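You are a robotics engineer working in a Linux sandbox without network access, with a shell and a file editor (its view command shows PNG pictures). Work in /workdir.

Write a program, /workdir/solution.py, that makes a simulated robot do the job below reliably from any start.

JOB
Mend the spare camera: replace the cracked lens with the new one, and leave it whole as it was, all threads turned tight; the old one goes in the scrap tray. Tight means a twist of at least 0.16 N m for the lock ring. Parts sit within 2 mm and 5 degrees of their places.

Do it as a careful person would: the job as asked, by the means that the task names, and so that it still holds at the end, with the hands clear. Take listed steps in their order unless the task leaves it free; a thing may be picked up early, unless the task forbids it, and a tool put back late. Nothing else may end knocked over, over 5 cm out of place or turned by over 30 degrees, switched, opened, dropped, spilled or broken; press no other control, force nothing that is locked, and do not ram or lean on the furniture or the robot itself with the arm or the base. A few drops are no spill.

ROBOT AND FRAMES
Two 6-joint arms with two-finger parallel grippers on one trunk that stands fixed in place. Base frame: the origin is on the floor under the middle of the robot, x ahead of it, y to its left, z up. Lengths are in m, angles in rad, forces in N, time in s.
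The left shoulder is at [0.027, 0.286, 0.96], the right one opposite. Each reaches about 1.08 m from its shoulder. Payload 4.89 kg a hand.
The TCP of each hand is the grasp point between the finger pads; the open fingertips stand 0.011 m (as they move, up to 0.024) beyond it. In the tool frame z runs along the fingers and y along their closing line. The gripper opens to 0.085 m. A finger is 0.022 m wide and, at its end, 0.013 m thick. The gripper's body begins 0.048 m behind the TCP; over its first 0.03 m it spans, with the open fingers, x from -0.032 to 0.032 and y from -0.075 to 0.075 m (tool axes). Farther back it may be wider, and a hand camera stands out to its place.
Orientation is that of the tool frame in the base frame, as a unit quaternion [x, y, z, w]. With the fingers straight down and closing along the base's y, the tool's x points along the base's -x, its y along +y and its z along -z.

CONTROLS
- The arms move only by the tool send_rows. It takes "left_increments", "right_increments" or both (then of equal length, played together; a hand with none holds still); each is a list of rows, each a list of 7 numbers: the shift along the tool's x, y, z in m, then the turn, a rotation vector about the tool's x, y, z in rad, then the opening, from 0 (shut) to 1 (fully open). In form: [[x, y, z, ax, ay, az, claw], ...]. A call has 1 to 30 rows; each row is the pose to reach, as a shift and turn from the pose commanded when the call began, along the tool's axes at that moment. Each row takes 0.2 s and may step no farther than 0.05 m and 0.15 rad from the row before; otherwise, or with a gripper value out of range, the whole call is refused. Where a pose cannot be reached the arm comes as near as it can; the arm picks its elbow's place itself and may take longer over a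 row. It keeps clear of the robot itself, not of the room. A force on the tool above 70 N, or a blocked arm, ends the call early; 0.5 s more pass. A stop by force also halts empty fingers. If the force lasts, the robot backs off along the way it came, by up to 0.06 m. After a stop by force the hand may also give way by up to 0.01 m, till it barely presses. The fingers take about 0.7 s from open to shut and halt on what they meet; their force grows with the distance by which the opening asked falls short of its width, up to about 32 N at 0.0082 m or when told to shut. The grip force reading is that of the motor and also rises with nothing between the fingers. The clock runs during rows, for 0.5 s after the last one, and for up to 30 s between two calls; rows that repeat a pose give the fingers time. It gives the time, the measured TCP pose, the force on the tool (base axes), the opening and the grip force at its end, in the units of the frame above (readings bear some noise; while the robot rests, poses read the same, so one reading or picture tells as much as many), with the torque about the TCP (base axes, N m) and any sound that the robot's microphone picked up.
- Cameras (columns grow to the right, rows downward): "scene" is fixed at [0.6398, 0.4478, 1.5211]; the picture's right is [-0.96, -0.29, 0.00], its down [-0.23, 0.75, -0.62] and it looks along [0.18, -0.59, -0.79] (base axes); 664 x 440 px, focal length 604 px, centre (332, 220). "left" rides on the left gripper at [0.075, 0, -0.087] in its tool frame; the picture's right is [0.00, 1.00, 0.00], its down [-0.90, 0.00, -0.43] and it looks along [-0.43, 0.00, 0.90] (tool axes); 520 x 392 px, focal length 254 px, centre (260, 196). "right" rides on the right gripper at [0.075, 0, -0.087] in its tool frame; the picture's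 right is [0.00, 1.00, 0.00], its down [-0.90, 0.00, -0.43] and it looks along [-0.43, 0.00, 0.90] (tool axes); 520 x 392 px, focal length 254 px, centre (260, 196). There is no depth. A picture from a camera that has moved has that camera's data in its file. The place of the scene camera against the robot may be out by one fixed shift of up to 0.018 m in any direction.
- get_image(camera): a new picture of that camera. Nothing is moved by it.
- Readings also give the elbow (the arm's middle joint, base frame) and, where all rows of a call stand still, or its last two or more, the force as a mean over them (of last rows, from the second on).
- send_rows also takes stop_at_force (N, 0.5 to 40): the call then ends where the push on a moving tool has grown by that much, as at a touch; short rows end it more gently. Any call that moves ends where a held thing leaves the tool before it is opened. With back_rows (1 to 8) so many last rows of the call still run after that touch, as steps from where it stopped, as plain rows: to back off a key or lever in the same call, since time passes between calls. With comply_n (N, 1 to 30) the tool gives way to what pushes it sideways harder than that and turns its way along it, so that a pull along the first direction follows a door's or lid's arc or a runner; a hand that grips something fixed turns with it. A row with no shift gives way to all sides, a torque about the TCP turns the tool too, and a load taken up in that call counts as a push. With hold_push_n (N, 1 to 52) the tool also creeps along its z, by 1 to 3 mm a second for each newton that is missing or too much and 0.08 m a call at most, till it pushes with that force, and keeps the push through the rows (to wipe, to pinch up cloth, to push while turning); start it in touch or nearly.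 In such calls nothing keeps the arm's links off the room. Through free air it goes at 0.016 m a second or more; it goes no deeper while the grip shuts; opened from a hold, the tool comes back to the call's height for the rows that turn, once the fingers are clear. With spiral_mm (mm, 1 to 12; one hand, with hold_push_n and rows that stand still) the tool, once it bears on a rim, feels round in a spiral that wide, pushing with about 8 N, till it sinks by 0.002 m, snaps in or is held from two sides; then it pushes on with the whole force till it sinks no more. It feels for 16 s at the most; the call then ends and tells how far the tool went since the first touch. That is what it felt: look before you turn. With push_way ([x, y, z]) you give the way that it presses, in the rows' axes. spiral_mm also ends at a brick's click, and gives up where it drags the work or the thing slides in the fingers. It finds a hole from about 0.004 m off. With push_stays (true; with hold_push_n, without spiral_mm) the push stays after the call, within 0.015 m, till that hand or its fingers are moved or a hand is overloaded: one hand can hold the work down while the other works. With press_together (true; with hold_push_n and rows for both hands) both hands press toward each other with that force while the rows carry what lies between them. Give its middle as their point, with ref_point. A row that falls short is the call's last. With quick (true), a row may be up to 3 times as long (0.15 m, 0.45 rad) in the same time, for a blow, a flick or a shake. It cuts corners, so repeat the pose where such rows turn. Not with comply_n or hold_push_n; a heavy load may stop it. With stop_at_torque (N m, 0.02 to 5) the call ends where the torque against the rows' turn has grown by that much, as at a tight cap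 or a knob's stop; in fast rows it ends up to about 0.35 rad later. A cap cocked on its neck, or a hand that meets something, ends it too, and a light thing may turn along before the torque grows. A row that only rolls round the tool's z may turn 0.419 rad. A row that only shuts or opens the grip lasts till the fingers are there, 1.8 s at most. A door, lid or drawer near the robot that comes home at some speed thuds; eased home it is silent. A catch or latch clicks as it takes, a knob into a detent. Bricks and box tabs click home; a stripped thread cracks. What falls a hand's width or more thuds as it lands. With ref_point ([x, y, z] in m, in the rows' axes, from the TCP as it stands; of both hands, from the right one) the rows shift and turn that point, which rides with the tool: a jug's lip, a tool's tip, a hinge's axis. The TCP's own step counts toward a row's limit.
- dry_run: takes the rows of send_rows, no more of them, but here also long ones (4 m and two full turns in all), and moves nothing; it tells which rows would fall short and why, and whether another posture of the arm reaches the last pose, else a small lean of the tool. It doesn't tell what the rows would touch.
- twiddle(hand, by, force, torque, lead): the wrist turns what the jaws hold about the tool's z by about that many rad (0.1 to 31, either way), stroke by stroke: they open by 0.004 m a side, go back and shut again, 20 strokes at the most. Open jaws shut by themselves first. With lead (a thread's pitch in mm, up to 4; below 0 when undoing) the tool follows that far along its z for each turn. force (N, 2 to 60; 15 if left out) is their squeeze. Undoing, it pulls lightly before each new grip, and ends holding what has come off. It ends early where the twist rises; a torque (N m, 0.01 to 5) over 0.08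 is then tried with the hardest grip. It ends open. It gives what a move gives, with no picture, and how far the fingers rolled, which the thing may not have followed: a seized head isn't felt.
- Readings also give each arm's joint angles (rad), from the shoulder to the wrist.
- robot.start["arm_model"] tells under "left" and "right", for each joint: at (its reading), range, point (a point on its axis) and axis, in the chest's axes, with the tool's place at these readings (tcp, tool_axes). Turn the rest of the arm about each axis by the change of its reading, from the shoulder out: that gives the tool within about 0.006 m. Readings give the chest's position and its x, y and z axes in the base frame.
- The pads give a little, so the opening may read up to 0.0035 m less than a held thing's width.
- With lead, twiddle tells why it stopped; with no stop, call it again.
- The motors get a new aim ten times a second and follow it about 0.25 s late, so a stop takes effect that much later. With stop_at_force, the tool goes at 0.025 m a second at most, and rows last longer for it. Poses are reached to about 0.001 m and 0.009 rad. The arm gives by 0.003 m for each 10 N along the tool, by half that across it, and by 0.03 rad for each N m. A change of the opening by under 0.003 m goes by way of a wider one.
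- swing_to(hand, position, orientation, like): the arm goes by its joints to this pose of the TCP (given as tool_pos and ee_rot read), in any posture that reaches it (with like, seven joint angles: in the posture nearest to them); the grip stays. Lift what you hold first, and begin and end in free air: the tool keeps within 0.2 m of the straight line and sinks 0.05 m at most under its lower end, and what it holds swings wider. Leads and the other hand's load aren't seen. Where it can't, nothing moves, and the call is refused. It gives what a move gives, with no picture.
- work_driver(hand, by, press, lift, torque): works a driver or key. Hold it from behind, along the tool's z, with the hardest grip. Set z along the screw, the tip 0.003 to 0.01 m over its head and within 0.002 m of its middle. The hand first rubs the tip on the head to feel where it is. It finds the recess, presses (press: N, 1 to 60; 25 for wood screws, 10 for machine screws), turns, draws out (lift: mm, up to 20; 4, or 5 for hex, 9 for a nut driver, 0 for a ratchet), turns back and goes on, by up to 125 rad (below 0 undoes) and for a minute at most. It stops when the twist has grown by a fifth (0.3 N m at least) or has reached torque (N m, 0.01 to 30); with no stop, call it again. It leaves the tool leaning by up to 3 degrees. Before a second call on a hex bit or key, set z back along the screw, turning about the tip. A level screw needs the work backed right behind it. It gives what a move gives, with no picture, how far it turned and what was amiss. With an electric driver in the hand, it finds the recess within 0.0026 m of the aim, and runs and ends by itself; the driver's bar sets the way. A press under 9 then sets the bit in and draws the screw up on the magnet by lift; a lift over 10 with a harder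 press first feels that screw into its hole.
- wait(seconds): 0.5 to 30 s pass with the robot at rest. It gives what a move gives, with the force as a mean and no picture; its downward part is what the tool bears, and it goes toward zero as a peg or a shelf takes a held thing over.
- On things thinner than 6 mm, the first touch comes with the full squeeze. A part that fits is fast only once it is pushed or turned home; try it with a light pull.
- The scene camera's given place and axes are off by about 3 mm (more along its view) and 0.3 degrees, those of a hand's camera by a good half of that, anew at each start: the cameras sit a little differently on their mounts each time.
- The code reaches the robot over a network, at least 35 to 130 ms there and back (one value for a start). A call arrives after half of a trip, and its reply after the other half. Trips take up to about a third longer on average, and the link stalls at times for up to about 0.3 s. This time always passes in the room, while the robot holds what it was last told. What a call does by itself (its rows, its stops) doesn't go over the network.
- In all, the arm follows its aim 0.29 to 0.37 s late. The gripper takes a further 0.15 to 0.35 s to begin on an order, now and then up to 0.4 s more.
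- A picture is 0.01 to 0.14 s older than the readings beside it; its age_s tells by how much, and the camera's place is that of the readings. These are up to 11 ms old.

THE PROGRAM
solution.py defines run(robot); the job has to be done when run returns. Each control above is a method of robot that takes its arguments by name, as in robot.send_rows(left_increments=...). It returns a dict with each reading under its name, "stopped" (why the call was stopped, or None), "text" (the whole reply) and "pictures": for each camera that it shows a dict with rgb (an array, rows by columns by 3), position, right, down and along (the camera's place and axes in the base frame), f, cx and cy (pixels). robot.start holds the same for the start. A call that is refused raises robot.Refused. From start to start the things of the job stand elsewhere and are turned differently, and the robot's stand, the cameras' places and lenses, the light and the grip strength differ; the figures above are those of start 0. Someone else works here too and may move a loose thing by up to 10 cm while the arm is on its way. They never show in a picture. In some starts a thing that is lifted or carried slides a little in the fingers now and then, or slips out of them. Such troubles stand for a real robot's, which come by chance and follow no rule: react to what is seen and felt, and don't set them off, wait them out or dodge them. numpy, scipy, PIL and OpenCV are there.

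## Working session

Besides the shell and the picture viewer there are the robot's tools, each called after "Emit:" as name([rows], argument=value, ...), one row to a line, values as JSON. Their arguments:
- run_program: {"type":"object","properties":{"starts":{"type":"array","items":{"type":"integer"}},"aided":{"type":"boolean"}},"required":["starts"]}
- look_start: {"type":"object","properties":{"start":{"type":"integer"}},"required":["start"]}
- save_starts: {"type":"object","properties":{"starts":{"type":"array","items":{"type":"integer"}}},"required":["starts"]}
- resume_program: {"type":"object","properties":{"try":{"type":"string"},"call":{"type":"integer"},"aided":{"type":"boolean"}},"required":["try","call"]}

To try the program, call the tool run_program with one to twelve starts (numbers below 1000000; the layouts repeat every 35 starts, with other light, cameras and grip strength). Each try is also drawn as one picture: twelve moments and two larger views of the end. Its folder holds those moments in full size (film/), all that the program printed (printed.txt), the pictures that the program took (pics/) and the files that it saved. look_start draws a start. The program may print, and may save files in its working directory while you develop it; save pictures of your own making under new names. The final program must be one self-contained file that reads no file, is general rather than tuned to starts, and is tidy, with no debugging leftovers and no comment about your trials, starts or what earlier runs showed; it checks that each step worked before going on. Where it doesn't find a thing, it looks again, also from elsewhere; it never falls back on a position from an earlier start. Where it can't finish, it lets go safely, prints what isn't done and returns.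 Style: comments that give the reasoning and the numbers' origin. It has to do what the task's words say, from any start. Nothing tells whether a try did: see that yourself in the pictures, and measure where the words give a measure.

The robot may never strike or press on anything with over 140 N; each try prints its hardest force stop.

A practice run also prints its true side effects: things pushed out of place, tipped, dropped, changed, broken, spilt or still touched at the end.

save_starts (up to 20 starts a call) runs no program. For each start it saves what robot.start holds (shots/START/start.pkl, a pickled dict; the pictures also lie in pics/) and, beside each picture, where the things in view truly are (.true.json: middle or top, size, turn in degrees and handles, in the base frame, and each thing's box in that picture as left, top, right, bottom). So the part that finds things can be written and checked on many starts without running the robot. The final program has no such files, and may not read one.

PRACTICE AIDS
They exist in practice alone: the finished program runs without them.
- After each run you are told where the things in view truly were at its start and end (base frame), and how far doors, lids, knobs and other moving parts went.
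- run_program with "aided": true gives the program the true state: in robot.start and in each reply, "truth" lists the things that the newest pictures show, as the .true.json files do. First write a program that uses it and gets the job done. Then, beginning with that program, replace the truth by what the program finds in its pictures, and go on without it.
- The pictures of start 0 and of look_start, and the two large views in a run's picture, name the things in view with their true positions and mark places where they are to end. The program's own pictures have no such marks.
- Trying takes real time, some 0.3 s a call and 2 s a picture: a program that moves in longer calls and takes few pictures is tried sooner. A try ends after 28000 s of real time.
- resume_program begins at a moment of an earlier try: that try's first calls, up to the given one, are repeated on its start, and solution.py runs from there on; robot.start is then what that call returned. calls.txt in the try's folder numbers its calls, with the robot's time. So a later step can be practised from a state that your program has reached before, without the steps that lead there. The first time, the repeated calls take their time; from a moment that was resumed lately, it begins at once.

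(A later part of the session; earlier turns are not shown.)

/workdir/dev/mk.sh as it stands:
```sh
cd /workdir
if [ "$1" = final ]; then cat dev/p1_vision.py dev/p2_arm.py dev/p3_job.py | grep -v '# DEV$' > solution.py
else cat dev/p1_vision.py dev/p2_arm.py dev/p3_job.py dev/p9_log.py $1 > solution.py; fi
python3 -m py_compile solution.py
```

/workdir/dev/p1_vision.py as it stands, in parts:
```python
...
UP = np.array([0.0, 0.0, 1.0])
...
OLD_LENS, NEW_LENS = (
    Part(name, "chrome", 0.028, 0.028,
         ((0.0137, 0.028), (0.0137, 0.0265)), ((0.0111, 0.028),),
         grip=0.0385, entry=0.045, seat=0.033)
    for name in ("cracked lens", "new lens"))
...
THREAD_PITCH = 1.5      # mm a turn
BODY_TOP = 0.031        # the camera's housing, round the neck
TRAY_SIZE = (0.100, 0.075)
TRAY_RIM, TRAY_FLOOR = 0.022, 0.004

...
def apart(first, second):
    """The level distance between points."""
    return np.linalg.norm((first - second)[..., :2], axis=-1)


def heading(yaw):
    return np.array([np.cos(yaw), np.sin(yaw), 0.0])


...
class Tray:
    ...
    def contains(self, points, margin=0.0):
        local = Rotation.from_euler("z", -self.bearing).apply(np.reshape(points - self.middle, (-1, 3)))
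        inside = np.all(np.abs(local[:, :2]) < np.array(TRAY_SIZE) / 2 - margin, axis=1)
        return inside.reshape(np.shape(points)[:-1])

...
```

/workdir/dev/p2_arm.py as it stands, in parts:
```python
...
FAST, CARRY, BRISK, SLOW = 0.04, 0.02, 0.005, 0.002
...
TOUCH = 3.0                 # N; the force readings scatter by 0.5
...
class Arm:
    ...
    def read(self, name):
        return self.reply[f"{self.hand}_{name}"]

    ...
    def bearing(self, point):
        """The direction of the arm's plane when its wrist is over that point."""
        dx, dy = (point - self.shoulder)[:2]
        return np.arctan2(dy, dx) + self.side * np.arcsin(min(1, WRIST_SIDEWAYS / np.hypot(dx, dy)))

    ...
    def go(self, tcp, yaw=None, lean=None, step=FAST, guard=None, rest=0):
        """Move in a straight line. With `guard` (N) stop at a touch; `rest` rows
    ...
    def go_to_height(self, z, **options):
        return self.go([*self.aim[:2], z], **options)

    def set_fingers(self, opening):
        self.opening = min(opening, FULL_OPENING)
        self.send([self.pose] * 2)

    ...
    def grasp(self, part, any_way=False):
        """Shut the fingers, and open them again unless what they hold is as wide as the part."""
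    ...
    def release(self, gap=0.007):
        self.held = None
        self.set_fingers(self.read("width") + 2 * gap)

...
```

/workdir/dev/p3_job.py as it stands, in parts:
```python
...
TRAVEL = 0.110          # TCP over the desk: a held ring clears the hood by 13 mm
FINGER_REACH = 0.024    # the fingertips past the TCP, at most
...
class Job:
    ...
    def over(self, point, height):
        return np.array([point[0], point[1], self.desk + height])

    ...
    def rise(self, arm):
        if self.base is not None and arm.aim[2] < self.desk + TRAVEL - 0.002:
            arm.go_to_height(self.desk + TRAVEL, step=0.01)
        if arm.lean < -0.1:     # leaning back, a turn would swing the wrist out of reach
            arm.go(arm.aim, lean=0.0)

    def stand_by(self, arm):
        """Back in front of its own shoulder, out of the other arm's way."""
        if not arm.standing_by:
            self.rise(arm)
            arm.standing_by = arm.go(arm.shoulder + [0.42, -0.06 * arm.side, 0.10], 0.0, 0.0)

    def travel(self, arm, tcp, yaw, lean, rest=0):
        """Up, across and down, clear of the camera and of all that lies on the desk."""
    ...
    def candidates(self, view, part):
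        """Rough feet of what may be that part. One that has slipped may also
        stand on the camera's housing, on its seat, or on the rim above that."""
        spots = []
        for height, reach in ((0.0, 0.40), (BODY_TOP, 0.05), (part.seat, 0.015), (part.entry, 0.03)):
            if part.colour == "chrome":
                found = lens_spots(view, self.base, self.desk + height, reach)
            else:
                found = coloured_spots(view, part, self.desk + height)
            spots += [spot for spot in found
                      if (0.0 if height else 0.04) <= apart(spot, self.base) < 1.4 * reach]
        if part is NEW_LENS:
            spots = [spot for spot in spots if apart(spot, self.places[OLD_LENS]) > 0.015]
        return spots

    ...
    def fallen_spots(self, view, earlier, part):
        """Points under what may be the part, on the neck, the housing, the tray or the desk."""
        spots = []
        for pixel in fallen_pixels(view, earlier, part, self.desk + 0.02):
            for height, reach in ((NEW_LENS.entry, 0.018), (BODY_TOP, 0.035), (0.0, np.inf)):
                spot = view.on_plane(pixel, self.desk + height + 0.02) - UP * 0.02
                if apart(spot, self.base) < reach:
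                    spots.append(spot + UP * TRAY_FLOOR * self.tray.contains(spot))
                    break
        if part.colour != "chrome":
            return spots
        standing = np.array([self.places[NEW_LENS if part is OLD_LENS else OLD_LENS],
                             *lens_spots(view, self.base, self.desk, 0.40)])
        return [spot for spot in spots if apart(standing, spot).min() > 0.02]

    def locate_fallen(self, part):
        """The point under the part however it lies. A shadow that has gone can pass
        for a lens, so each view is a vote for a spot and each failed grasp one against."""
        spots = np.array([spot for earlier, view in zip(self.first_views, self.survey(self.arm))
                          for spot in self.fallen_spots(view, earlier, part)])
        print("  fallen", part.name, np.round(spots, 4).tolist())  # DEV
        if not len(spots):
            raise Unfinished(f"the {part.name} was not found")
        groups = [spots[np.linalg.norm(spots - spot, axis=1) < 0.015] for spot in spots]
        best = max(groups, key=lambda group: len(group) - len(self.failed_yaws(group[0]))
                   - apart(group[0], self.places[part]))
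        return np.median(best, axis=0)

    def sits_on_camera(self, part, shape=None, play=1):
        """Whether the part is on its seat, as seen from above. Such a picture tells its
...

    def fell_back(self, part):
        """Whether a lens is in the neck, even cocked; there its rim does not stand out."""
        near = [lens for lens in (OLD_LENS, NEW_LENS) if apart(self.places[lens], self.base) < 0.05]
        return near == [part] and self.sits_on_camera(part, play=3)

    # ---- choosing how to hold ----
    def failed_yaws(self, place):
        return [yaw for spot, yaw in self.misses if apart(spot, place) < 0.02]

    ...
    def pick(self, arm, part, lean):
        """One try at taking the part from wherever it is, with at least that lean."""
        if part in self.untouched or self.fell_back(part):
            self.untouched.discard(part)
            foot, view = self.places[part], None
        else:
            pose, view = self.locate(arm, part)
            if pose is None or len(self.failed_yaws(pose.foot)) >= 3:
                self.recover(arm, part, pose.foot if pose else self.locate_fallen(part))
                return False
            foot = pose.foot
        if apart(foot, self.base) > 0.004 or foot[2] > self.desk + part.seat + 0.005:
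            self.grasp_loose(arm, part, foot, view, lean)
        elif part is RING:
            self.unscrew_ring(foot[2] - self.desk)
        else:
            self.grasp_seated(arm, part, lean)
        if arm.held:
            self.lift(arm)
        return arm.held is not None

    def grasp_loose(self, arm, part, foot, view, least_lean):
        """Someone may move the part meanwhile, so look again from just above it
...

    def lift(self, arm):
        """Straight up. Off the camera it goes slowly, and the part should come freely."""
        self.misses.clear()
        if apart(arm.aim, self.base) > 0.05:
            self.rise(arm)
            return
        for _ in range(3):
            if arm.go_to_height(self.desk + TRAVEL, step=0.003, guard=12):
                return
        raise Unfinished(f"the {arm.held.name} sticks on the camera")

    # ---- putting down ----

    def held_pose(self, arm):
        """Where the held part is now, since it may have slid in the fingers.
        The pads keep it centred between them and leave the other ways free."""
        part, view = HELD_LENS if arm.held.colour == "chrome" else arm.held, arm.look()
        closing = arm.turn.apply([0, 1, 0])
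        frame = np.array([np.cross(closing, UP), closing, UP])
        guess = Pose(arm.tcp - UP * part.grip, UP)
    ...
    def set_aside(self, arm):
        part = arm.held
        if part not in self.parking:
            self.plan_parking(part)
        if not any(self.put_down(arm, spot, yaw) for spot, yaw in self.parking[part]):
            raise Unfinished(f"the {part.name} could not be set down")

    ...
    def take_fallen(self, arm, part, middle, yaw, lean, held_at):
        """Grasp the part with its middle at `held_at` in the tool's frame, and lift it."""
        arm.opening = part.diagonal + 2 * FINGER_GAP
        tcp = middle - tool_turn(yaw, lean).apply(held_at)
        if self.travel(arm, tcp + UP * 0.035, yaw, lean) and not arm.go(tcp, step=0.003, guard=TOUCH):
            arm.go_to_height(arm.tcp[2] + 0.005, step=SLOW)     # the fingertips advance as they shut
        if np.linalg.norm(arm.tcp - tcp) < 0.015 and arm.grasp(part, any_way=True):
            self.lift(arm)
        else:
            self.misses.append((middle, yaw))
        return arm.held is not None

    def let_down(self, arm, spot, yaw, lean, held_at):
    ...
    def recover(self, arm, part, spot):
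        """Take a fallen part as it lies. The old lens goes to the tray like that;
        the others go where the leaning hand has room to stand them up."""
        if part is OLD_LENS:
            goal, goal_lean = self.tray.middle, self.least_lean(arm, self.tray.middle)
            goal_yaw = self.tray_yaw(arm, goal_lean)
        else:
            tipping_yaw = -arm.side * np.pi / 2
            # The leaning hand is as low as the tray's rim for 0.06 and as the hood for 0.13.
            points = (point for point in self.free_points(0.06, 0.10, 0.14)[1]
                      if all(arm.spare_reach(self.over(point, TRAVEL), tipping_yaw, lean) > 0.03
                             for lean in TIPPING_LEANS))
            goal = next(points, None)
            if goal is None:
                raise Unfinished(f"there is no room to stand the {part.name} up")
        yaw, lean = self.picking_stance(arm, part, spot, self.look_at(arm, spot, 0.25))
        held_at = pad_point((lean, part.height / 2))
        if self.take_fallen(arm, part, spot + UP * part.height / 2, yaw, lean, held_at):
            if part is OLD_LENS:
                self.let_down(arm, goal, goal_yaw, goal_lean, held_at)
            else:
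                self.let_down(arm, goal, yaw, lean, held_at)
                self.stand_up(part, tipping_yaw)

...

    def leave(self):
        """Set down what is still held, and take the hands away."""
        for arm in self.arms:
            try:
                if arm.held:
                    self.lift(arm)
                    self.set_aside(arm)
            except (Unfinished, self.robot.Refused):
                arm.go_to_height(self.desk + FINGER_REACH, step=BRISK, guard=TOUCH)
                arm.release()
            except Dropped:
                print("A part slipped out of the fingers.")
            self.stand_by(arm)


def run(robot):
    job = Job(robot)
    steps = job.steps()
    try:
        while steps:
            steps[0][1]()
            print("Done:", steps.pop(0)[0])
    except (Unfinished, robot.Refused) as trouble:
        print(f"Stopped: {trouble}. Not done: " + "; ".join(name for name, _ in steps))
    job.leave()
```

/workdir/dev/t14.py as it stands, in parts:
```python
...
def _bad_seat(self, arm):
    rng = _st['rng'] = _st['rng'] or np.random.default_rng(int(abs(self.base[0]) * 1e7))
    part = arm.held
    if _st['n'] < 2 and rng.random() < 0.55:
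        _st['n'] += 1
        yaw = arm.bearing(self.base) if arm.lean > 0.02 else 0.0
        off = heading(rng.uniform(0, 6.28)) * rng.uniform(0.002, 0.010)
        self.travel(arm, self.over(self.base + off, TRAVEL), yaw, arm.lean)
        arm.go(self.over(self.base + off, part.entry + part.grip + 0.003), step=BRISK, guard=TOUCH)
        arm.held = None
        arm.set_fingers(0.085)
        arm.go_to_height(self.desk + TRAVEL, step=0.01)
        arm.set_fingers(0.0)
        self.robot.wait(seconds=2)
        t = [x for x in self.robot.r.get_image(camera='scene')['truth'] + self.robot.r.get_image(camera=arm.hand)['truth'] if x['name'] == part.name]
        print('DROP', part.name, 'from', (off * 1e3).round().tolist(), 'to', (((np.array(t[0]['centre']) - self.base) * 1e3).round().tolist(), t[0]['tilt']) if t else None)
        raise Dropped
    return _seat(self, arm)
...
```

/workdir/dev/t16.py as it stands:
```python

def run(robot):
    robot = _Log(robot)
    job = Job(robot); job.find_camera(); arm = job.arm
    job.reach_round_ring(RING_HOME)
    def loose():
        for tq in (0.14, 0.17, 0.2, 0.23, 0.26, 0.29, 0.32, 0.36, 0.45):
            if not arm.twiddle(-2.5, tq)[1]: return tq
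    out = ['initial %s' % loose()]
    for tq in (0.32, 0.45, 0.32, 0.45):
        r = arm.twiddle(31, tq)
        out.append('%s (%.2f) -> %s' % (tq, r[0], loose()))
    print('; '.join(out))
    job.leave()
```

```bash
cd /workdir && python3 - <<'EOF'
p='dev/p3_job.py'; s=open(p).read()
def rep(a,b):
    global s
    assert s.count(a)==1,(s.count(a),a)
    s=s.replace(a,b)
rep('''                if apart(spot, self.base) < reach:
                    spots.append(spot + UP * TRAY_FLOOR * self.tray.contains(spot))
                    break
''','''                if apart(spot, self.base) < reach:
                    if height or apart(spot, self.base) > BODY_REACH:
                        spots.append(spot + UP * TRAY_FLOOR * self.tray.contains(spot))
                    break
''')
rep('''if (0.0 if height else 0.04) <= apart(spot, self.base) < 1.4 * reach]''','''if (0.0 if height else BODY_REACH) <= apart(spot, self.base) < 1.4 * reach]''')
rep('''        for a lens, so each view is a vote for a spot and each failed grasp one against."""
''','''        for a lens, so each view is a vote for a spot and each failed grasp one against."""
        if self.may_be_in_neck(part) and len(self.failed_yaws(self.base)) < 2:
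            return self.over(self.base, part.entry)     # leaning there, it is easier felt than seen
''')
rep('''    def fell_back(self, part):
        """Whether a lens is in the neck, even cocked; there its rim does not stand out."""
        near = [lens for lens in (OLD_LENS, NEW_LENS) if apart(self.places[lens], self.base) < 0.05]
        return near == [part] and self.sits_on_camera(part, play=3)
''','''    def may_be_in_neck(self, part):
        """Whether the part is the one lens that was last at the camera."""
        near = [lens for lens in (OLD_LENS, NEW_LENS) if apart(self.places[lens], self.base) < 0.05]
        return near == [part]
''')
rep('''        if part in self.untouched or self.fell_back(part):
''','''        # In the neck a lens's rim does not stand out, so a search would miss it.
        if part in self.untouched or self.may_be_in_neck(part) and self.sits_on_camera(part, play=3):
''')
rep('''        if arm.held:
            self.lift(arm)
        return arm.held is not None

    def grasp_loose''','''        return arm.held is not None and self.lift(arm)

    def grasp_loose''')
old=s[s.index("    def lift(self, arm):"):s.index("    # ---- putting down")]
rep(old,'''    def lift(self, arm):
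        """Straight up, and slowly off the camera. What does not come freely is let go."""
        if apart(arm.aim, self.base) > 0.07:
            self.rise(arm)
        elif not any(arm.go_to_height(self.desk + TRAVEL, step=0.003, guard=12) for _ in range(3)):
            arm.release()
            return False
        self.misses.clear()
        return True

''')
rep('''            self.lift(arm)
            self.set_aside(arm)
            return deliver is None
''','''            if not self.lift(arm):
                return False
            self.set_aside(arm)
            return deliver is None
''')
rep('''        if np.linalg.norm(arm.tcp - tcp) < 0.015 and arm.grasp(part, any_way=True):
            self.lift(arm)
        else:
            self.misses.append((middle, yaw))
        return arm.held is not None
''','''        if np.linalg.norm(arm.tcp - tcp) < 0.015 and arm.grasp(part, any_way=True) and self.lift(arm):
            return True
        self.misses.append((middle, yaw))
        return False
''')
old=s[s.index("    def leave(self):"):s.index("def run(robot):")]
rep(old,'''    def leave(self):
        """Set down what is still held, and take the hands away."""
        for arm in self.arms:
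            try:
                if arm.held and self.lift(arm):
                    self.set_aside(arm)
            except (Unfinished, self.robot.Refused):
                arm.held = None
                arm.go_to_height(self.desk + FINGER_REACH, step=BRISK, guard=TOUCH)
                arm.release()
            except Dropped:
                print("A part slipped out of the fingers.")
            self.stand_by(arm)


''')
rep('''        if part is OLD_LENS:
            goal, goal_lean''','''        if part.colour == "chrome" and apart(spot, self.base) < 0.012:
            spot = self.over(spot, part.entry)      # any lower, the fingers would take the neck
        if part is OLD_LENS:
            goal, goal_lean''')
open(p,'w').write(s)
p='dev/p1_vision.py'; s=open(p).read()
rep('''BODY_TOP = 0.031        # the camera's housing, round the neck
''','''BODY_TOP = 0.031        # the camera's housing, round the neck
BODY_REACH = 0.04       # no part on the desk gets nearer than this to the camera's axis
''')
open(p,'w').write(s)
EOF
cat > dev/t15.py <<'EOF'

# injected trouble: a lens is let go just above the neck, a little off its axis
_seat, _tray = Job.seat, Job.put_in_tray
_st = {'n': 0, 'rng': None}
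def _let_go(self, arm, chance):
    rng = _st['rng'] = _st['rng'] or np.random.default_rng(int(abs(self.base[0]) * 1e7))
    part = arm.held
    if part.colour == 'chrome' and _st['n'] < 3 and rng.random() < chance:
        _st['n'] += 1
        yaw = arm.bearing(self.base) if arm.lean > 0.02 else 0.0
        off = heading(rng.uniform(0, 6.28)) * rng.uniform(0.002, 0.008)
        self.travel(arm, self.over(self.base + off, TRAVEL), yaw, arm.lean)
        arm.go(self.over(self.base + off, part.entry + part.grip + rng.uniform(0.002, 0.015)), step=BRISK, guard=TOUCH)
        arm.held = None
        arm.set_fingers(0.085)
        arm.go_to_height(self.desk + TRAVEL, step=0.01)
        arm.set_fingers(0.0)
        self.robot.wait(seconds=2)
        t = [x for x in self.robot.r.get_image(camera='scene')['truth'] + self.robot.r.get_image(camera=arm.hand)['truth'] if x['name'] == part.name]
        print('DROP', part.name, 'to', (((np.array(t[0]['centre']) - self.base) * 1e3).round().tolist(), t[0]['tilt']) if t else None)
        raise Dropped
def _bad_seat(self, arm):
    _let_go(self, arm, 0.8 if _st['n'] < 2 else 0.3)
    return _seat(self, arm)
def _bad_tray(self, arm):
    _let_go(self, arm, 0.7 if _st['n'] < 1 else 0)
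    return _tray(self, arm)
Job.seat, Job.put_in_tray = _bad_seat, _bad_tray
_init = Job.__init__
def _init2(self, robot):
    _init(self, robot); _st.update(n=0, rng=None)
Job.__init__ = _init2
_print0 = print
def print(*a):
    if 'slipped out' in str(a[0]): a = ('  ' + a[0],)
    _print0(*a)
EOF
bash dev/mk.sh dev/t15.py
```

```text
(no output)
```

Emit:
run_program(starts=[7,27,29,31,33,2,5,12], aided=true)

```text
start 7: the program ran to its end; ended at 878 s after 380 calls; force stops 0; side effects: none; picture: runs/031_start7/film.png
truly, at the start (base frame, m): new lens middle [0.817, -0.261, 0.764], turned -29.0 degrees; lens hood middle [0.88, -0.14, 0.809], turned -90.0 degrees; lock ring middle [0.88, -0.14, 0.799], turned -90.0 degrees; cracked lens middle [0.88, -0.14, 0.797], turned -90.0 degrees; scrap tray top [0.792, -0.097, 0.757], turned 32.0 degrees; scrap tray middle [0.792, -0.097, 0.764], turned 32.0 degrees
truly, at the end (base frame, m): new lens middle [0.88, -0.14, 0.797], turned 127.0 degrees; lens hood middle [0.88, -0.14, 0.809], turned -90.0 degrees; lock ring middle [0.88, -0.14, 0.799], turned -90.0 degrees; cracked lens middle [0.795, -0.109, 0.771], turned 33.0 degrees; scrap tray top [0.792, -0.097, 0.757], turned 32.0 degrees
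DROP cracked lens to ([-0.0, -3.0, 55.0], 61)
DROP new lens to ([3.0, 1.0, 54.0], 58)
DROP new lens to ([3.0, -1.0, 55.0], 62)

start 27: the program ran to its end; ended at 876 s after 357 calls; force stops 0; side effects: none; picture: runs/031_start27/film.png
truly, at the start (base frame, m): new lens middle [0.69, -0.063, 0.764], turned -109.0 degrees; lens hood middle [0.73, 0.06, 0.809], turned -90.0 degrees; lock ring middle [0.73, 0.06, 0.799], turned -90.0 degrees; cracked lens middle [0.73, 0.06, 0.797], turned -90.0 degrees; scrap tray top [0.694, 0.152, 0.757], turned -88.0 degrees; scrap tray middle [0.694, 0.152, 0.764], turned -88.0 degrees; computer mouse middle [0.92, -0.115, 0.769], turned -82.0 degrees; white wire middle [0.95, -0.35, 0.754]; red wire middle [0.988, -0.332, 0.754]; servo battery box middle [1.025, -0.145, 0.76], turned -90.0 degrees
truly, at the end (base frame, m): new lens middle [0.73, 0.06, 0.797], turned -76.0 degrees; lens hood middle [0.73, 0.06, 0.809], turned -100.0 degrees; lock ring middle [0.73, 0.06, 0.799], turned -90.0 degrees; cracked lens middle [0.697, 0.153, 0.771], turned -6.0 degrees; scrap tray top [0.694, 0.152, 0.757], turned -88.0 degrees; scrap tray middle [0.694, 0.152, 0.764], turned -88.0 degrees
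DROP cracked lens to ([-2.0, 8.0, 59.0], 0)
DROP new lens to ([3.0, 2.0, 55.0], 58)
DROP new lens to ([-1.0, 4.0, 54.0], 49)

start 29: the program ran to its end; ended at 951 s after 405 calls; force stops 0; side effects: none; picture: runs/031_start29/film.png
truly, at the start (base frame, m): new lens middle [0.686, -0.184, 0.764], turned 111.0 degrees; lens hood middle [0.78, -0.09, 0.809], turned -90.0 degrees; lock ring middle [0.78, -0.09, 0.799], turned -90.0 degrees; cracked lens middle [0.78, -0.09, 0.797], turned -90.0 degrees; scrap tray top [0.81, 0.08, 0.754], turned -90.0 degrees; scrap tray middle [0.81, 0.08, 0.761], turned -90.0 degrees
truly, at the end (base frame, m): new lens middle [0.78, -0.09, 0.797], turned -171.0 degrees; lens hood middle [0.78, -0.09, 0.809], turned -86.0 degrees; lock ring middle [0.78, -0.09, 0.799], turned -88.0 degrees; cracked lens middle [0.811, 0.082, 0.768], turned -90.0 degrees; scrap tray top [0.81, 0.08, 0.754], turned -90.0 degrees
DROP new lens to ([-1.0, -2.0, 55.0], 68)
DROP new lens to ([4.0, -1.0, 54.0], 49)

start 31: the program ran to its end; ended at 654 s after 277 calls; force stops 0; side effects: none; picture: runs/031_start31/film.png
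truly, at the start (base frame, m): new lens middle [0.925, -0.277, 0.764], turned -91.0 degrees; lens hood middle [0.88, -0.14, 0.809], turned -90.0 degrees; lock ring middle [0.88, -0.14, 0.799], turned -90.0 degrees; cracked lens middle [0.88, -0.14, 0.797], turned -90.0 degrees; scrap tray top [0.91, 0.03, 0.754], turned -90.0 degrees
truly, at the end (base frame, m): new lens middle [0.88, -0.14, 0.797], turned -51.0 degrees; lens hood middle [0.88, -0.14, 0.809], turned -91.0 degrees; lock ring middle [0.88, -0.14, 0.799], turned -74.0 degrees; cracked lens middle [0.911, 0.025, 0.768], turned -126.0 degrees; scrap tray top [0.91, 0.03, 0.754], turned -90.0 degrees
DROP cracked lens to ([-2.0, -1.0, 55.0], 63)
DROP new lens to ([-2.0, -0.0, 54.0], 17)
DROP new lens to ([-2.0, -8.0, 59.0], 0)

start 33: the program ran to its end; ended at 1045 s after 500 calls; force stops 0; side effects: none; picture: runs/031_start33/film.png
truly, at the start (base frame, m): new lens middle [0.775, -0.166, 0.764], turned -45.0 degrees; lens hood middle [0.83, -0.04, 0.809], turned -90.0 degrees; lock ring middle [0.83, -0.04, 0.799], turned -90.0 degrees; cracked lens middle [0.83, -0.04, 0.797], turned -90.0 degrees; scrap tray top [0.86, 0.13, 0.754], turned -90.0 degrees
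truly, at the end (base frame, m): new lens middle [0.83, -0.04, 0.797], turned 94.0 degrees; lens hood middle [0.83, -0.04, 0.809], turned -89.0 degrees; lock ring middle [0.83, -0.04, 0.799], turned -89.0 degrees; cracked lens middle [0.87, 0.132, 0.768], turned -89.0 degrees; scrap tray top [0.86, 0.13, 0.754], turned -90.0 degrees
DROP cracked lens to ([0.0, 3.0, 55.0], 61)
DROP new lens to ([-113.0, -39.0, 14.0], 90)

start 2: the program ran to its end; ended at 938 s after 401 calls; force stops 0; side effects: none; picture: runs/031_start2/film.png
truly, at the start (base frame, m): new lens middle [0.78, -0.104, 0.764], turned 31.0 degrees; lens hood middle [0.83, 0.01, 0.809], turned -90.0 degrees; lock ring middle [0.83, 0.01, 0.799], turned -90.0 degrees; cracked lens middle [0.83, 0.01, 0.797], turned -90.0 degrees; scrap tray top [0.86, 0.18, 0.754], turned -90.0 degrees; scrap tray middle [0.86, 0.18, 0.761], turned -90.0 degrees
truly, at the end (base frame, m): new lens middle [0.83, 0.01, 0.797], turned -152.0 degrees; lens hood middle [0.83, 0.009, 0.809], turned -91.0 degrees; lock ring middle [0.83, 0.01, 0.799], turned -109.0 degrees; cracked lens middle [0.862, 0.182, 0.768], turned -178.0 degrees; scrap tray top [0.86, 0.18, 0.754], turned -90.0 degrees
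DROP cracked lens to ([4.0, -1.0, 54.0], 30)
DROP new lens to ([2.0, 3.0, 54.0], 39)

start 5: the program ran to its end; ended at 519 s after 199 calls; force stops 0; side effects: none; picture: runs/031_start5/film.png
truly, at the start (base frame, m): new lens middle [0.84, -0.259, 0.764], turned -92.0 degrees; lens hood middle [0.78, -0.09, 0.809], turned -90.0 degrees; lock ring middle [0.78, -0.09, 0.799], turned -90.0 degrees; cracked lens middle [0.78, -0.09, 0.797], turned -90.0 degrees; scrap tray top [0.728, -0.241, 0.754], turned 77.0 degrees; scrap tray middle [0.728, -0.241, 0.761], turned 77.0 degrees
truly, at the end (base frame, m): new lens middle [0.78, -0.09, 0.797], turned -90.0 degrees; lens hood middle [0.78, -0.09, 0.809], turned -55.0 degrees; lock ring middle [0.78, -0.09, 0.799], turned -80.0 degrees; cracked lens middle [0.731, -0.239, 0.768], turned 10.0 degrees; scrap tray top [0.728, -0.241, 0.754], turned 77.0 degrees; scrap tray middle [0.728, -0.241, 0.761], turned 77.0 degrees
DROP cracked lens to ([-3.0, -1.0, 55.0], 66)

start 12: the program ran to its end; ended at 930 s after 407 calls; force stops 0; side effects: none; picture: runs/031_start12/film.png
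truly, at the start (base frame, m): new lens middle [0.839, -0.238, 0.764], turned 113.0 degrees; lens hood middle [0.83, -0.14, 0.809], turned -90.0 degrees; lock ring middle [0.83, -0.14, 0.799], turned -90.0 degrees; cracked lens middle [0.83, -0.14, 0.797], turned -90.0 degrees; scrap tray top [0.863, -0.046, 0.757], turned 20.0 degrees; scrap tray middle [0.863, -0.046, 0.764], turned 20.0 degrees
truly, at the end (base frame, m): new lens middle [0.83, -0.14, 0.797], turned 110.0 degrees; lens hood middle [0.83, -0.141, 0.809], turned -84.0 degrees; lock ring middle [0.83, -0.14, 0.799], turned -120.0 degrees; cracked lens middle [0.865, -0.045, 0.771], turned -160.0 degrees; scrap tray top [0.863, -0.046, 0.757], turned 20.0 degrees
DROP new lens to ([-4.0, -1.0, 54.0], 49)
DROP new lens to ([-2.0, 1.0, 55.0], 66)
```

```bash
cd /workdir && sed -e "s/if _st\['n'\] < 2 and rng.random() < 0.55:/if _st['n'] < 3 and part.colour != 'chrome' and rng.random() < (0.7 if part is HOOD and _st['n'] < 2 else 0.5):/" -e "s/rng.uniform(0.002, 0.010)/rng.uniform(0.001, 0.008)/" -e "s/part.grip + 0.003)/part.grip + rng.uniform(0.002, 0.012))/" dev/t14.py > dev/t16.py && grep -n "rng" dev/t16.py && bash dev/mk.sh dev/t16.py
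```

```text
4:_st = {'n': 0, 'rng': None}
6:    rng = _st['rng'] = _st['rng'] or np.random.default_rng(int(abs(self.base[0]) * 1e7))
8:    if _st['n'] < 3 and part.colour != 'chrome' and rng.random() < (0.7 if part is HOOD and _st['n'] < 2 else 0.5):
11:        off = heading(rng.uniform(0, 6.28)) * rng.uniform(0.001, 0.008)
13:        arm.go(self.over(self.base + off, part.entry + part.grip + rng.uniform(0.002, 0.012)), step=BRISK, guard=TOUCH)
26:    _init(self, robot); _st.update(n=0, rng=None)
```

Emit:
run_program(starts=[1,4,6,8,9,11,13,16,19,23], aided=true)

```text
start 1: the program ran to its end; ended at 888 s after 382 calls; force stops 0; side effects: none; picture: runs/032_start1/film.png
truly, at the start (base frame, m): new lens middle [0.859, -0.168, 0.764], turned 128.0 degrees; lens hood middle [0.88, -0.04, 0.809], turned -90.0 degrees; lock ring middle [0.88, -0.04, 0.799], turned -90.0 degrees; cracked lens middle [0.88, -0.04, 0.797], turned -90.0 degrees; scrap tray top [0.91, 0.13, 0.754], turned -90.0 degrees; scrap tray middle [0.91, 0.13, 0.761], turned -90.0 degrees
truly, at the end (base frame, m): new lens middle [0.88, -0.04, 0.797], turned 130.0 degrees; lens hood middle [0.88, -0.04, 0.809], turned 101.0 degrees; lock ring middle [0.88, -0.04, 0.799], turned -80.0 degrees; cracked lens middle [0.909, 0.131, 0.768], turned -73.0 degrees; scrap tray top [0.91, 0.13, 0.754], turned -90.0 degrees
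DROP lens hood from [4.0, -7.0, 0.0] to ([105.0, -43.0, 14.0], 180)
DROP lens hood from [0.0, -5.0, 0.0] to ([-1.0, -9.0, 69.0], 34)
DROP lens hood from [-8.0, -1.0, 0.0] to ([-144.0, -165.0, 19.0], 95)

start 4: the program ran to its end; ended at 904 s after 411 calls; force stops 0; side effects: none; picture: runs/032_start4/film.png
truly, at the start (base frame, m): new lens middle [0.724, -0.151, 0.764], turned -165.0 degrees; lens hood middle [0.73, -0.04, 0.809], turned -90.0 degrees; lock ring middle [0.73, -0.04, 0.799], turned -90.0 degrees; cracked lens middle [0.73, -0.04, 0.797], turned -90.0 degrees; scrap tray top [0.76, 0.13, 0.754], turned -90.0 degrees; scrap tray middle [0.76, 0.13, 0.761], turned -90.0 degrees; computer mouse middle [0.92, -0.215, 0.769], turned -82.0 degrees
truly, at the end (base frame, m): new lens middle [0.73, -0.04, 0.797], turned -108.0 degrees; lens hood middle [0.73, -0.04, 0.809], turned 132.0 degrees; lock ring middle [0.73, -0.04, 0.799], turned -86.0 degrees; cracked lens middle [0.761, 0.13, 0.768], turned -98.0 degrees; scrap tray top [0.76, 0.13, 0.754], turned -90.0 degrees
DROP lens hood from [7.0, -3.0, 0.0] to ([115.0, -26.0, 15.0], 180)
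DROP lock ring from [2.0, -2.0, 0.0] to ([0.0, -11.0, 73.0], 43)

start 6: the program ran to its end; ended at 976 s after 449 calls; force stops 0; side effects: none; picture: runs/032_start6/film.png
truly, at the start (base frame, m): new lens middle [0.927, -0.235, 0.764], turned -6.0 degrees; lens hood middle [0.88, -0.14, 0.809], turned -90.0 degrees; lock ring middle [0.88, -0.14, 0.799], turned -90.0 degrees; cracked lens middle [0.88, -0.14, 0.797], turned -90.0 degrees; scrap tray top [0.91, 0.03, 0.754], turned -90.0 degrees
truly, at the end (base frame, m): new lens middle [0.88, -0.14, 0.797], turned 55.0 degrees; lens hood middle [0.88, -0.14, 0.809], turned -67.0 degrees; lock ring middle [0.88, -0.14, 0.799], turned -81.0 degrees; cracked lens middle [0.912, 0.032, 0.768], turned -83.0 degrees; scrap tray top [0.91, 0.03, 0.754], turned -90.0 degrees
DROP lens hood from [1.0, 2.0, 0.0] to ([99.0, 21.0, 14.0], 180)
DROP lens hood from [-7.0, -3.0, 0.0] to ([-154.0, -47.0, 14.0], 180)
DROP lens hood from [5.0, 6.0, 0.0] to ([1.0, 9.0, 68.0], 34)

start 8: the program ran to its end; ended at 835 s after 363 calls; force stops 0; side effects: none; picture: runs/032_start8/film.png
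truly, at the start (base frame, m): new lens middle [0.91, -0.361, 0.764], turned -161.0 degrees; lens hood middle [0.88, -0.14, 0.809], turned -90.0 degrees; lock ring middle [0.88, -0.14, 0.799], turned -90.0 degrees; cracked lens middle [0.88, -0.14, 0.797], turned -90.0 degrees; scrap tray top [0.853, -0.262, 0.754], turned 33.0 degrees
truly, at the end (base frame, m): new lens middle [0.88, -0.14, 0.797], turned -153.0 degrees; lens hood middle [0.88, -0.14, 0.809], turned -114.0 degrees; lock ring middle [0.88, -0.14, 0.799], turned -102.0 degrees; cracked lens middle [0.856, -0.262, 0.768], turned -148.0 degrees; scrap tray top [0.853, -0.262, 0.754], turned 33.0 degrees
DROP lens hood from [5.0, 0.0, 0.0] to ([112.0, -160.0, 19.0], 95)
DROP lens hood from [3.0, -2.0, 0.0] to ([10.0, -3.0, 68.0], 36)
DROP lens hood from [-1.0, 2.0, 0.0] to ([-2.0, 8.0, 70.0], 25)

start 9: the program ran to its end; ended at 450 s after 149 calls; force stops 0; side effects: none; picture: runs/032_start9/film.png
truly, at the start (base frame, m): new lens middle [0.829, -0.043, 0.764], turned -114.0 degrees; lens hood middle [0.73, 0.01, 0.809], turned -90.0 degrees; lock ring middle [0.73, 0.01, 0.799], turned -90.0 degrees; cracked lens middle [0.73, 0.01, 0.797], turned -90.0 degrees; scrap tray top [0.667, -0.109, 0.754], turned 104.0 degrees; scrap tray middle [0.667, -0.109, 0.761], turned 104.0 degrees
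truly, at the end (base frame, m): new lens middle [0.731, 0.01, 0.797], turned -113.0 degrees; lens hood middle [0.73, 0.01, 0.809], turned -77.0 degrees; lock ring middle [0.73, 0.01, 0.799], turned -77.0 degrees; cracked lens middle [0.668, -0.109, 0.768], turned -79.0 degrees; scrap tray top [0.667, -0.109, 0.754], turned 104.0 degrees; scrap tray middle [0.667, -0.109, 0.761], turned 104.0 degrees
DROP lens hood from [-0.0, 5.0, 0.0] to ([-0.0, 10.0, 69.0], 32)

start 11: the program ran to its end; ended at 1092 s after 536 calls; force stops 0; side effects: none; picture: runs/032_start11/film.png
truly, at the start (base frame, m): new lens middle [0.844, -0.249, 0.764], turned 152.0 degrees; lens hood middle [0.78, -0.09, 0.809], turned -90.0 degrees; lock ring middle [0.78, -0.09, 0.799], turned -90.0 degrees; cracked lens middle [0.78, -0.09, 0.797], turned -90.0 degrees; scrap tray top [0.81, 0.08, 0.754], turned -90.0 degrees; scrap tray middle [0.81, 0.08, 0.761], turned -90.0 degrees
truly, at the end (base frame, m): new lens middle [0.78, -0.09, 0.797], turned 139.0 degrees; lens hood middle [0.78, -0.091, 0.809], turned -138.0 degrees; lock ring middle [0.78, -0.09, 0.799], turned 103.0 degrees; cracked lens middle [0.812, 0.082, 0.768], turned -90.0 degrees; scrap tray top [0.81, 0.08, 0.754], turned -90.0 degrees
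DROP lens hood from [-3.0, 3.0, 0.0] to ([-0.0, 8.0, 69.0], 29)
DROP lock ring from [5.0, -2.0, 0.0] to ([8.0, -2.0, 69.0], 40)
DROP lock ring from [-1.0, -0.0, 0.0] to ([-2.0, -1.0, 70.0], 29)

start 13: the program ran to its end; ended at 639 s after 267 calls; force stops 0; side effects: none; picture: runs/032_start13/film.png
truly, at the start (base frame, m): new lens middle [0.762, -0.134, 0.764], turned -28.0 degrees; lens hood middle [0.78, -0.04, 0.809], turned -90.0 degrees; lock ring middle [0.78, -0.04, 0.799], turned -90.0 degrees; cracked lens middle [0.78, -0.04, 0.797], turned -90.0 degrees; scrap tray top [0.769, 0.053, 0.757], turned 171.0 degrees; scrap tray middle [0.769, 0.053, 0.764], turned 171.0 degrees
truly, at the end (base frame, m): new lens middle [0.78, -0.04, 0.797], turned -37.0 degrees; lens hood middle [0.78, -0.041, 0.809], turned -49.0 degrees; lock ring middle [0.78, -0.04, 0.799], turned -101.0 degrees; cracked lens middle [0.772, 0.054, 0.771], turned -9.0 degrees; scrap tray top [0.769, 0.053, 0.757], turned 171.0 degrees
DROP lens hood from [-2.0, -4.0, 0.0] to ([-3.0, -10.0, 67.0], 34)

start 16: the program ran to its end; ended at 338 s after 143 calls; force stops 0; side effects: camera hood on the floor; picture: runs/032_start16/film.png
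truly, at the start (base frame, m): new lens middle [0.72, -0.224, 0.764], turned -149.0 degrees; lens hood middle [0.73, -0.09, 0.809], turned -90.0 degrees; lock ring middle [0.73, -0.09, 0.799], turned -90.0 degrees; cracked lens middle [0.73, -0.09, 0.797], turned -90.0 degrees; scrap tray top [0.76, 0.08, 0.754], turned -90.0 degrees; scrap tray middle [0.76, 0.08, 0.761], turned -90.0 degrees; computer mouse middle [0.92, -0.265, 0.769], turned -82.0 degrees; white wire middle [0.95, -0.5, 0.754]; red wire middle [0.988, -0.482, 0.754]; servo battery box middle [1.025, -0.295, 0.76], turned -90.0 degrees
truly, at the end (base frame, m): new lens middle [0.73, -0.09, 0.797], turned -150.0 degrees; lens hood middle [0.768, 0.145, 0.019], turned -122.0 degrees; lock ring middle [0.646, 0.024, 0.757], turned -90.0 degrees; cracked lens middle [0.761, 0.08, 0.768], turned -90.0 degrees; scrap tray top [0.76, 0.08, 0.754], turned -90.0 degrees
DROP lens hood from [-4.0, -7.0, 0.0] to ([38.0, 235.0, -731.0], 95)
Stopped: the lens hood was not found. Not done: put the hood back; put the lock ring back; tighten the lock ring; see that the cracked lens is in the tray

start 19: the program ran to its end; ended at 965 s after 456 calls; force stops 0; side effects: none; picture: runs/032_start19/film.png
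truly, at the start (base frame, m): new lens middle [0.894, -0.174, 0.764], turned -29.0 degrees; lens hood middle [0.88, -0.04, 0.809], turned -90.0 degrees; lock ring middle [0.88, -0.04, 0.799], turned -90.0 degrees; cracked lens middle [0.88, -0.04, 0.797], turned -90.0 degrees; scrap tray top [0.91, 0.13, 0.754], turned -90.0 degrees
truly, at the end (base frame, m): new lens middle [0.88, -0.04, 0.797], turned -33.0 degrees; lens hood middle [0.88, -0.04, 0.809], turned -136.0 degrees; lock ring middle [0.88, -0.04, 0.799], turned 132.0 degrees; cracked lens middle [0.912, 0.132, 0.768], turned -69.0 degrees; scrap tray top [0.91, 0.13, 0.754], turned -90.0 degrees
DROP lens hood from [-3.0, 3.0, 0.0] to ([-61.0, 129.0, 19.0], 95)
DROP lock ring from [-2.0, 1.0, 0.0] to ([-1.0, 1.0, 69.0], 20)
DROP lock ring from [-2.0, -7.0, 0.0] to ([10.0, -126.0, 7.0], 180)

start 23: the program ran to its end; ended at 530 s after 197 calls; force stops 0; side effects: none; picture: runs/032_start23/film.png
truly, at the start (base frame, m): new lens middle [0.959, -0.222, 0.764], turned 37.0 degrees; lens hood middle [0.88, -0.14, 0.809], turned -90.0 degrees; lock ring middle [0.88, -0.14, 0.799], turned -90.0 degrees; cracked lens middle [0.88, -0.14, 0.797], turned -90.0 degrees; scrap tray top [0.91, 0.03, 0.754], turned -90.0 degrees
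truly, at the end (base frame, m): new lens middle [0.88, -0.14, 0.797], turned 59.0 degrees; lens hood middle [0.88, -0.14, 0.809], turned 21.0 degrees; lock ring middle [0.88, -0.14, 0.799], turned 33.0 degrees; cracked lens middle [0.911, 0.031, 0.768], turned -77.0 degrees; scrap tray top [0.91, 0.03, 0.754], turned -90.0 degrees
DROP lock ring from [3.0, 2.0, 0.0] to ([1.0, 8.0, 70.0], 42)
```

```bash
cd /workdir && bash dev/mk.sh final && cat > dev/lint.py <<'EOF'
import ast,re,collections
src=open('solution.py').read(); t=ast.parse(src)
words=collections.Counter(re.findall(r'[A-Za-z_]\w*',src))
for n in ast.walk(t):
    names=[]
    if isinstance(n,(ast.FunctionDef,ast.ClassDef)): names=[n.name]
    elif isinstance(n,(ast.Import,ast.ImportFrom)): names=[a.asname or a.name for a in n.names]
    elif isinstance(n,ast.Attribute) and isinstance(n.ctx,ast.Store): names=[n.attr]
    for x in names:
        if words[x]<2 and x not in('run','__init__'): print('unused',x)
for n in t.body:
    if isinstance(n,ast.Assign):
        for x in ast.walk(n):
            if isinstance(x,ast.Name) and isinstance(x.ctx,ast.Store) and words[x.id]<2: print('unused const',x.id)
for f in ast.walk(t):
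    if isinstance(f,ast.FunctionDef):
        st={x.id for x in ast.walk(f) if isinstance(x,ast.Name) and isinstance(x.ctx,ast.Store)}|{a.arg for a in f.args.args}
        ld={x.id for x in ast.walk(f) if isinstance(x,ast.Name) and isinstance(x.ctx,ast.Load)}
        for x in st-ld-{'_','self'}: print('unused local',f.name,x)
import builtins
defined=set(dir(builtins))|{x.id for x in ast.walk(t) if isinstance(x,ast.Name) and isinstance(x.ctx,ast.Store)}|{a.arg for x in ast.walk(t) if isinstance(x,ast.arguments) for a in x.args+([x.vararg] if x.vararg else [])+([x.kwarg] if x.kwarg else [])}|{n.name for n in ast.walk(t) if isinstance(n,(ast.FunctionDef,ast.ClassDef,ast.ExceptHandler))}|{a.asname or a.name for n in ast.walk(t) if isinstance(n,(ast.Import,ast.ImportFrom)) for a in n.names}
print('undefined',{x.id for x in ast.walk(t) if isinstance(x,ast.Name)}-defined)
attrs={x.attr for x in ast.walk(t) if isinstance(x,ast.Attribute) and isinstance(x.value,ast.Name) and x.value.id in('self','arm','job','view','part','pose') and isinstance(x.ctx,ast.Load)}
have={n.name for n in ast.walk(t) if isinstance(n,ast.FunctionDef)}|{x.attr for x in ast.walk(t) if isinstance(x,ast.Attribute) and isinstance(x.ctx,ast.Store)}|{x.target.id for x in ast.walk(t) if isinstance(x,ast.AnnAssign)}|{'CELL'}
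print('missing attrs',attrs-have)
for i,l in enumerate(src.split('\n'),1):
    if len(l)>104: print(i,len(l),l.strip()[:60])
print(len(src.split('\n')),'lines')
EOF
python3 dev/lint.py; grep -n -i -E "open\(|truth|DEV|trial|start [0-9]|earlier run|import " solution.py
```

```text
undefined set()
missing attrs set()
444 115 glass, rim = (sample(view.contrast("chrome"), view.project(p
475 106 mask = cv2.morphologyEx(cv2.morphologyEx(mask, cv2.MORPH_OPE
496 108 bright = cv2.morphologyEx(np.uint8(image > 0.35 * np.percent
1055 105 and pose.tilt < play * MOST_TILT and -0.004 < pose.foot[2] -
1103 106 return self.best_stance(arm, part, foot, DeskMap([view], sel
1253 110 return self.put_down(arm, self.tray.middle + UP * TRAY_FLOOR
1528 lines
11:from dataclasses import dataclass, replace
12:from itertools import islice
14:import cv2
15:import numpy as np
16:from scipy.ndimage import map_coordinates
17:from scipy.optimize import least_squares
18:from scipy.spatial.transform import Rotation
300:        def errors(trial, start=start, points=points, edges=edges, normals=normals):
301:            pose = pose_at(trial)
306:            return np.concatenate([misfit(view, moved, edges, normals), 0.6 * trial])
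341:        def errors(trial, start=start, found=found):
342:            change = trial * slack
347:                 for view, points, edges, normals, _ in found] + [trial])
```

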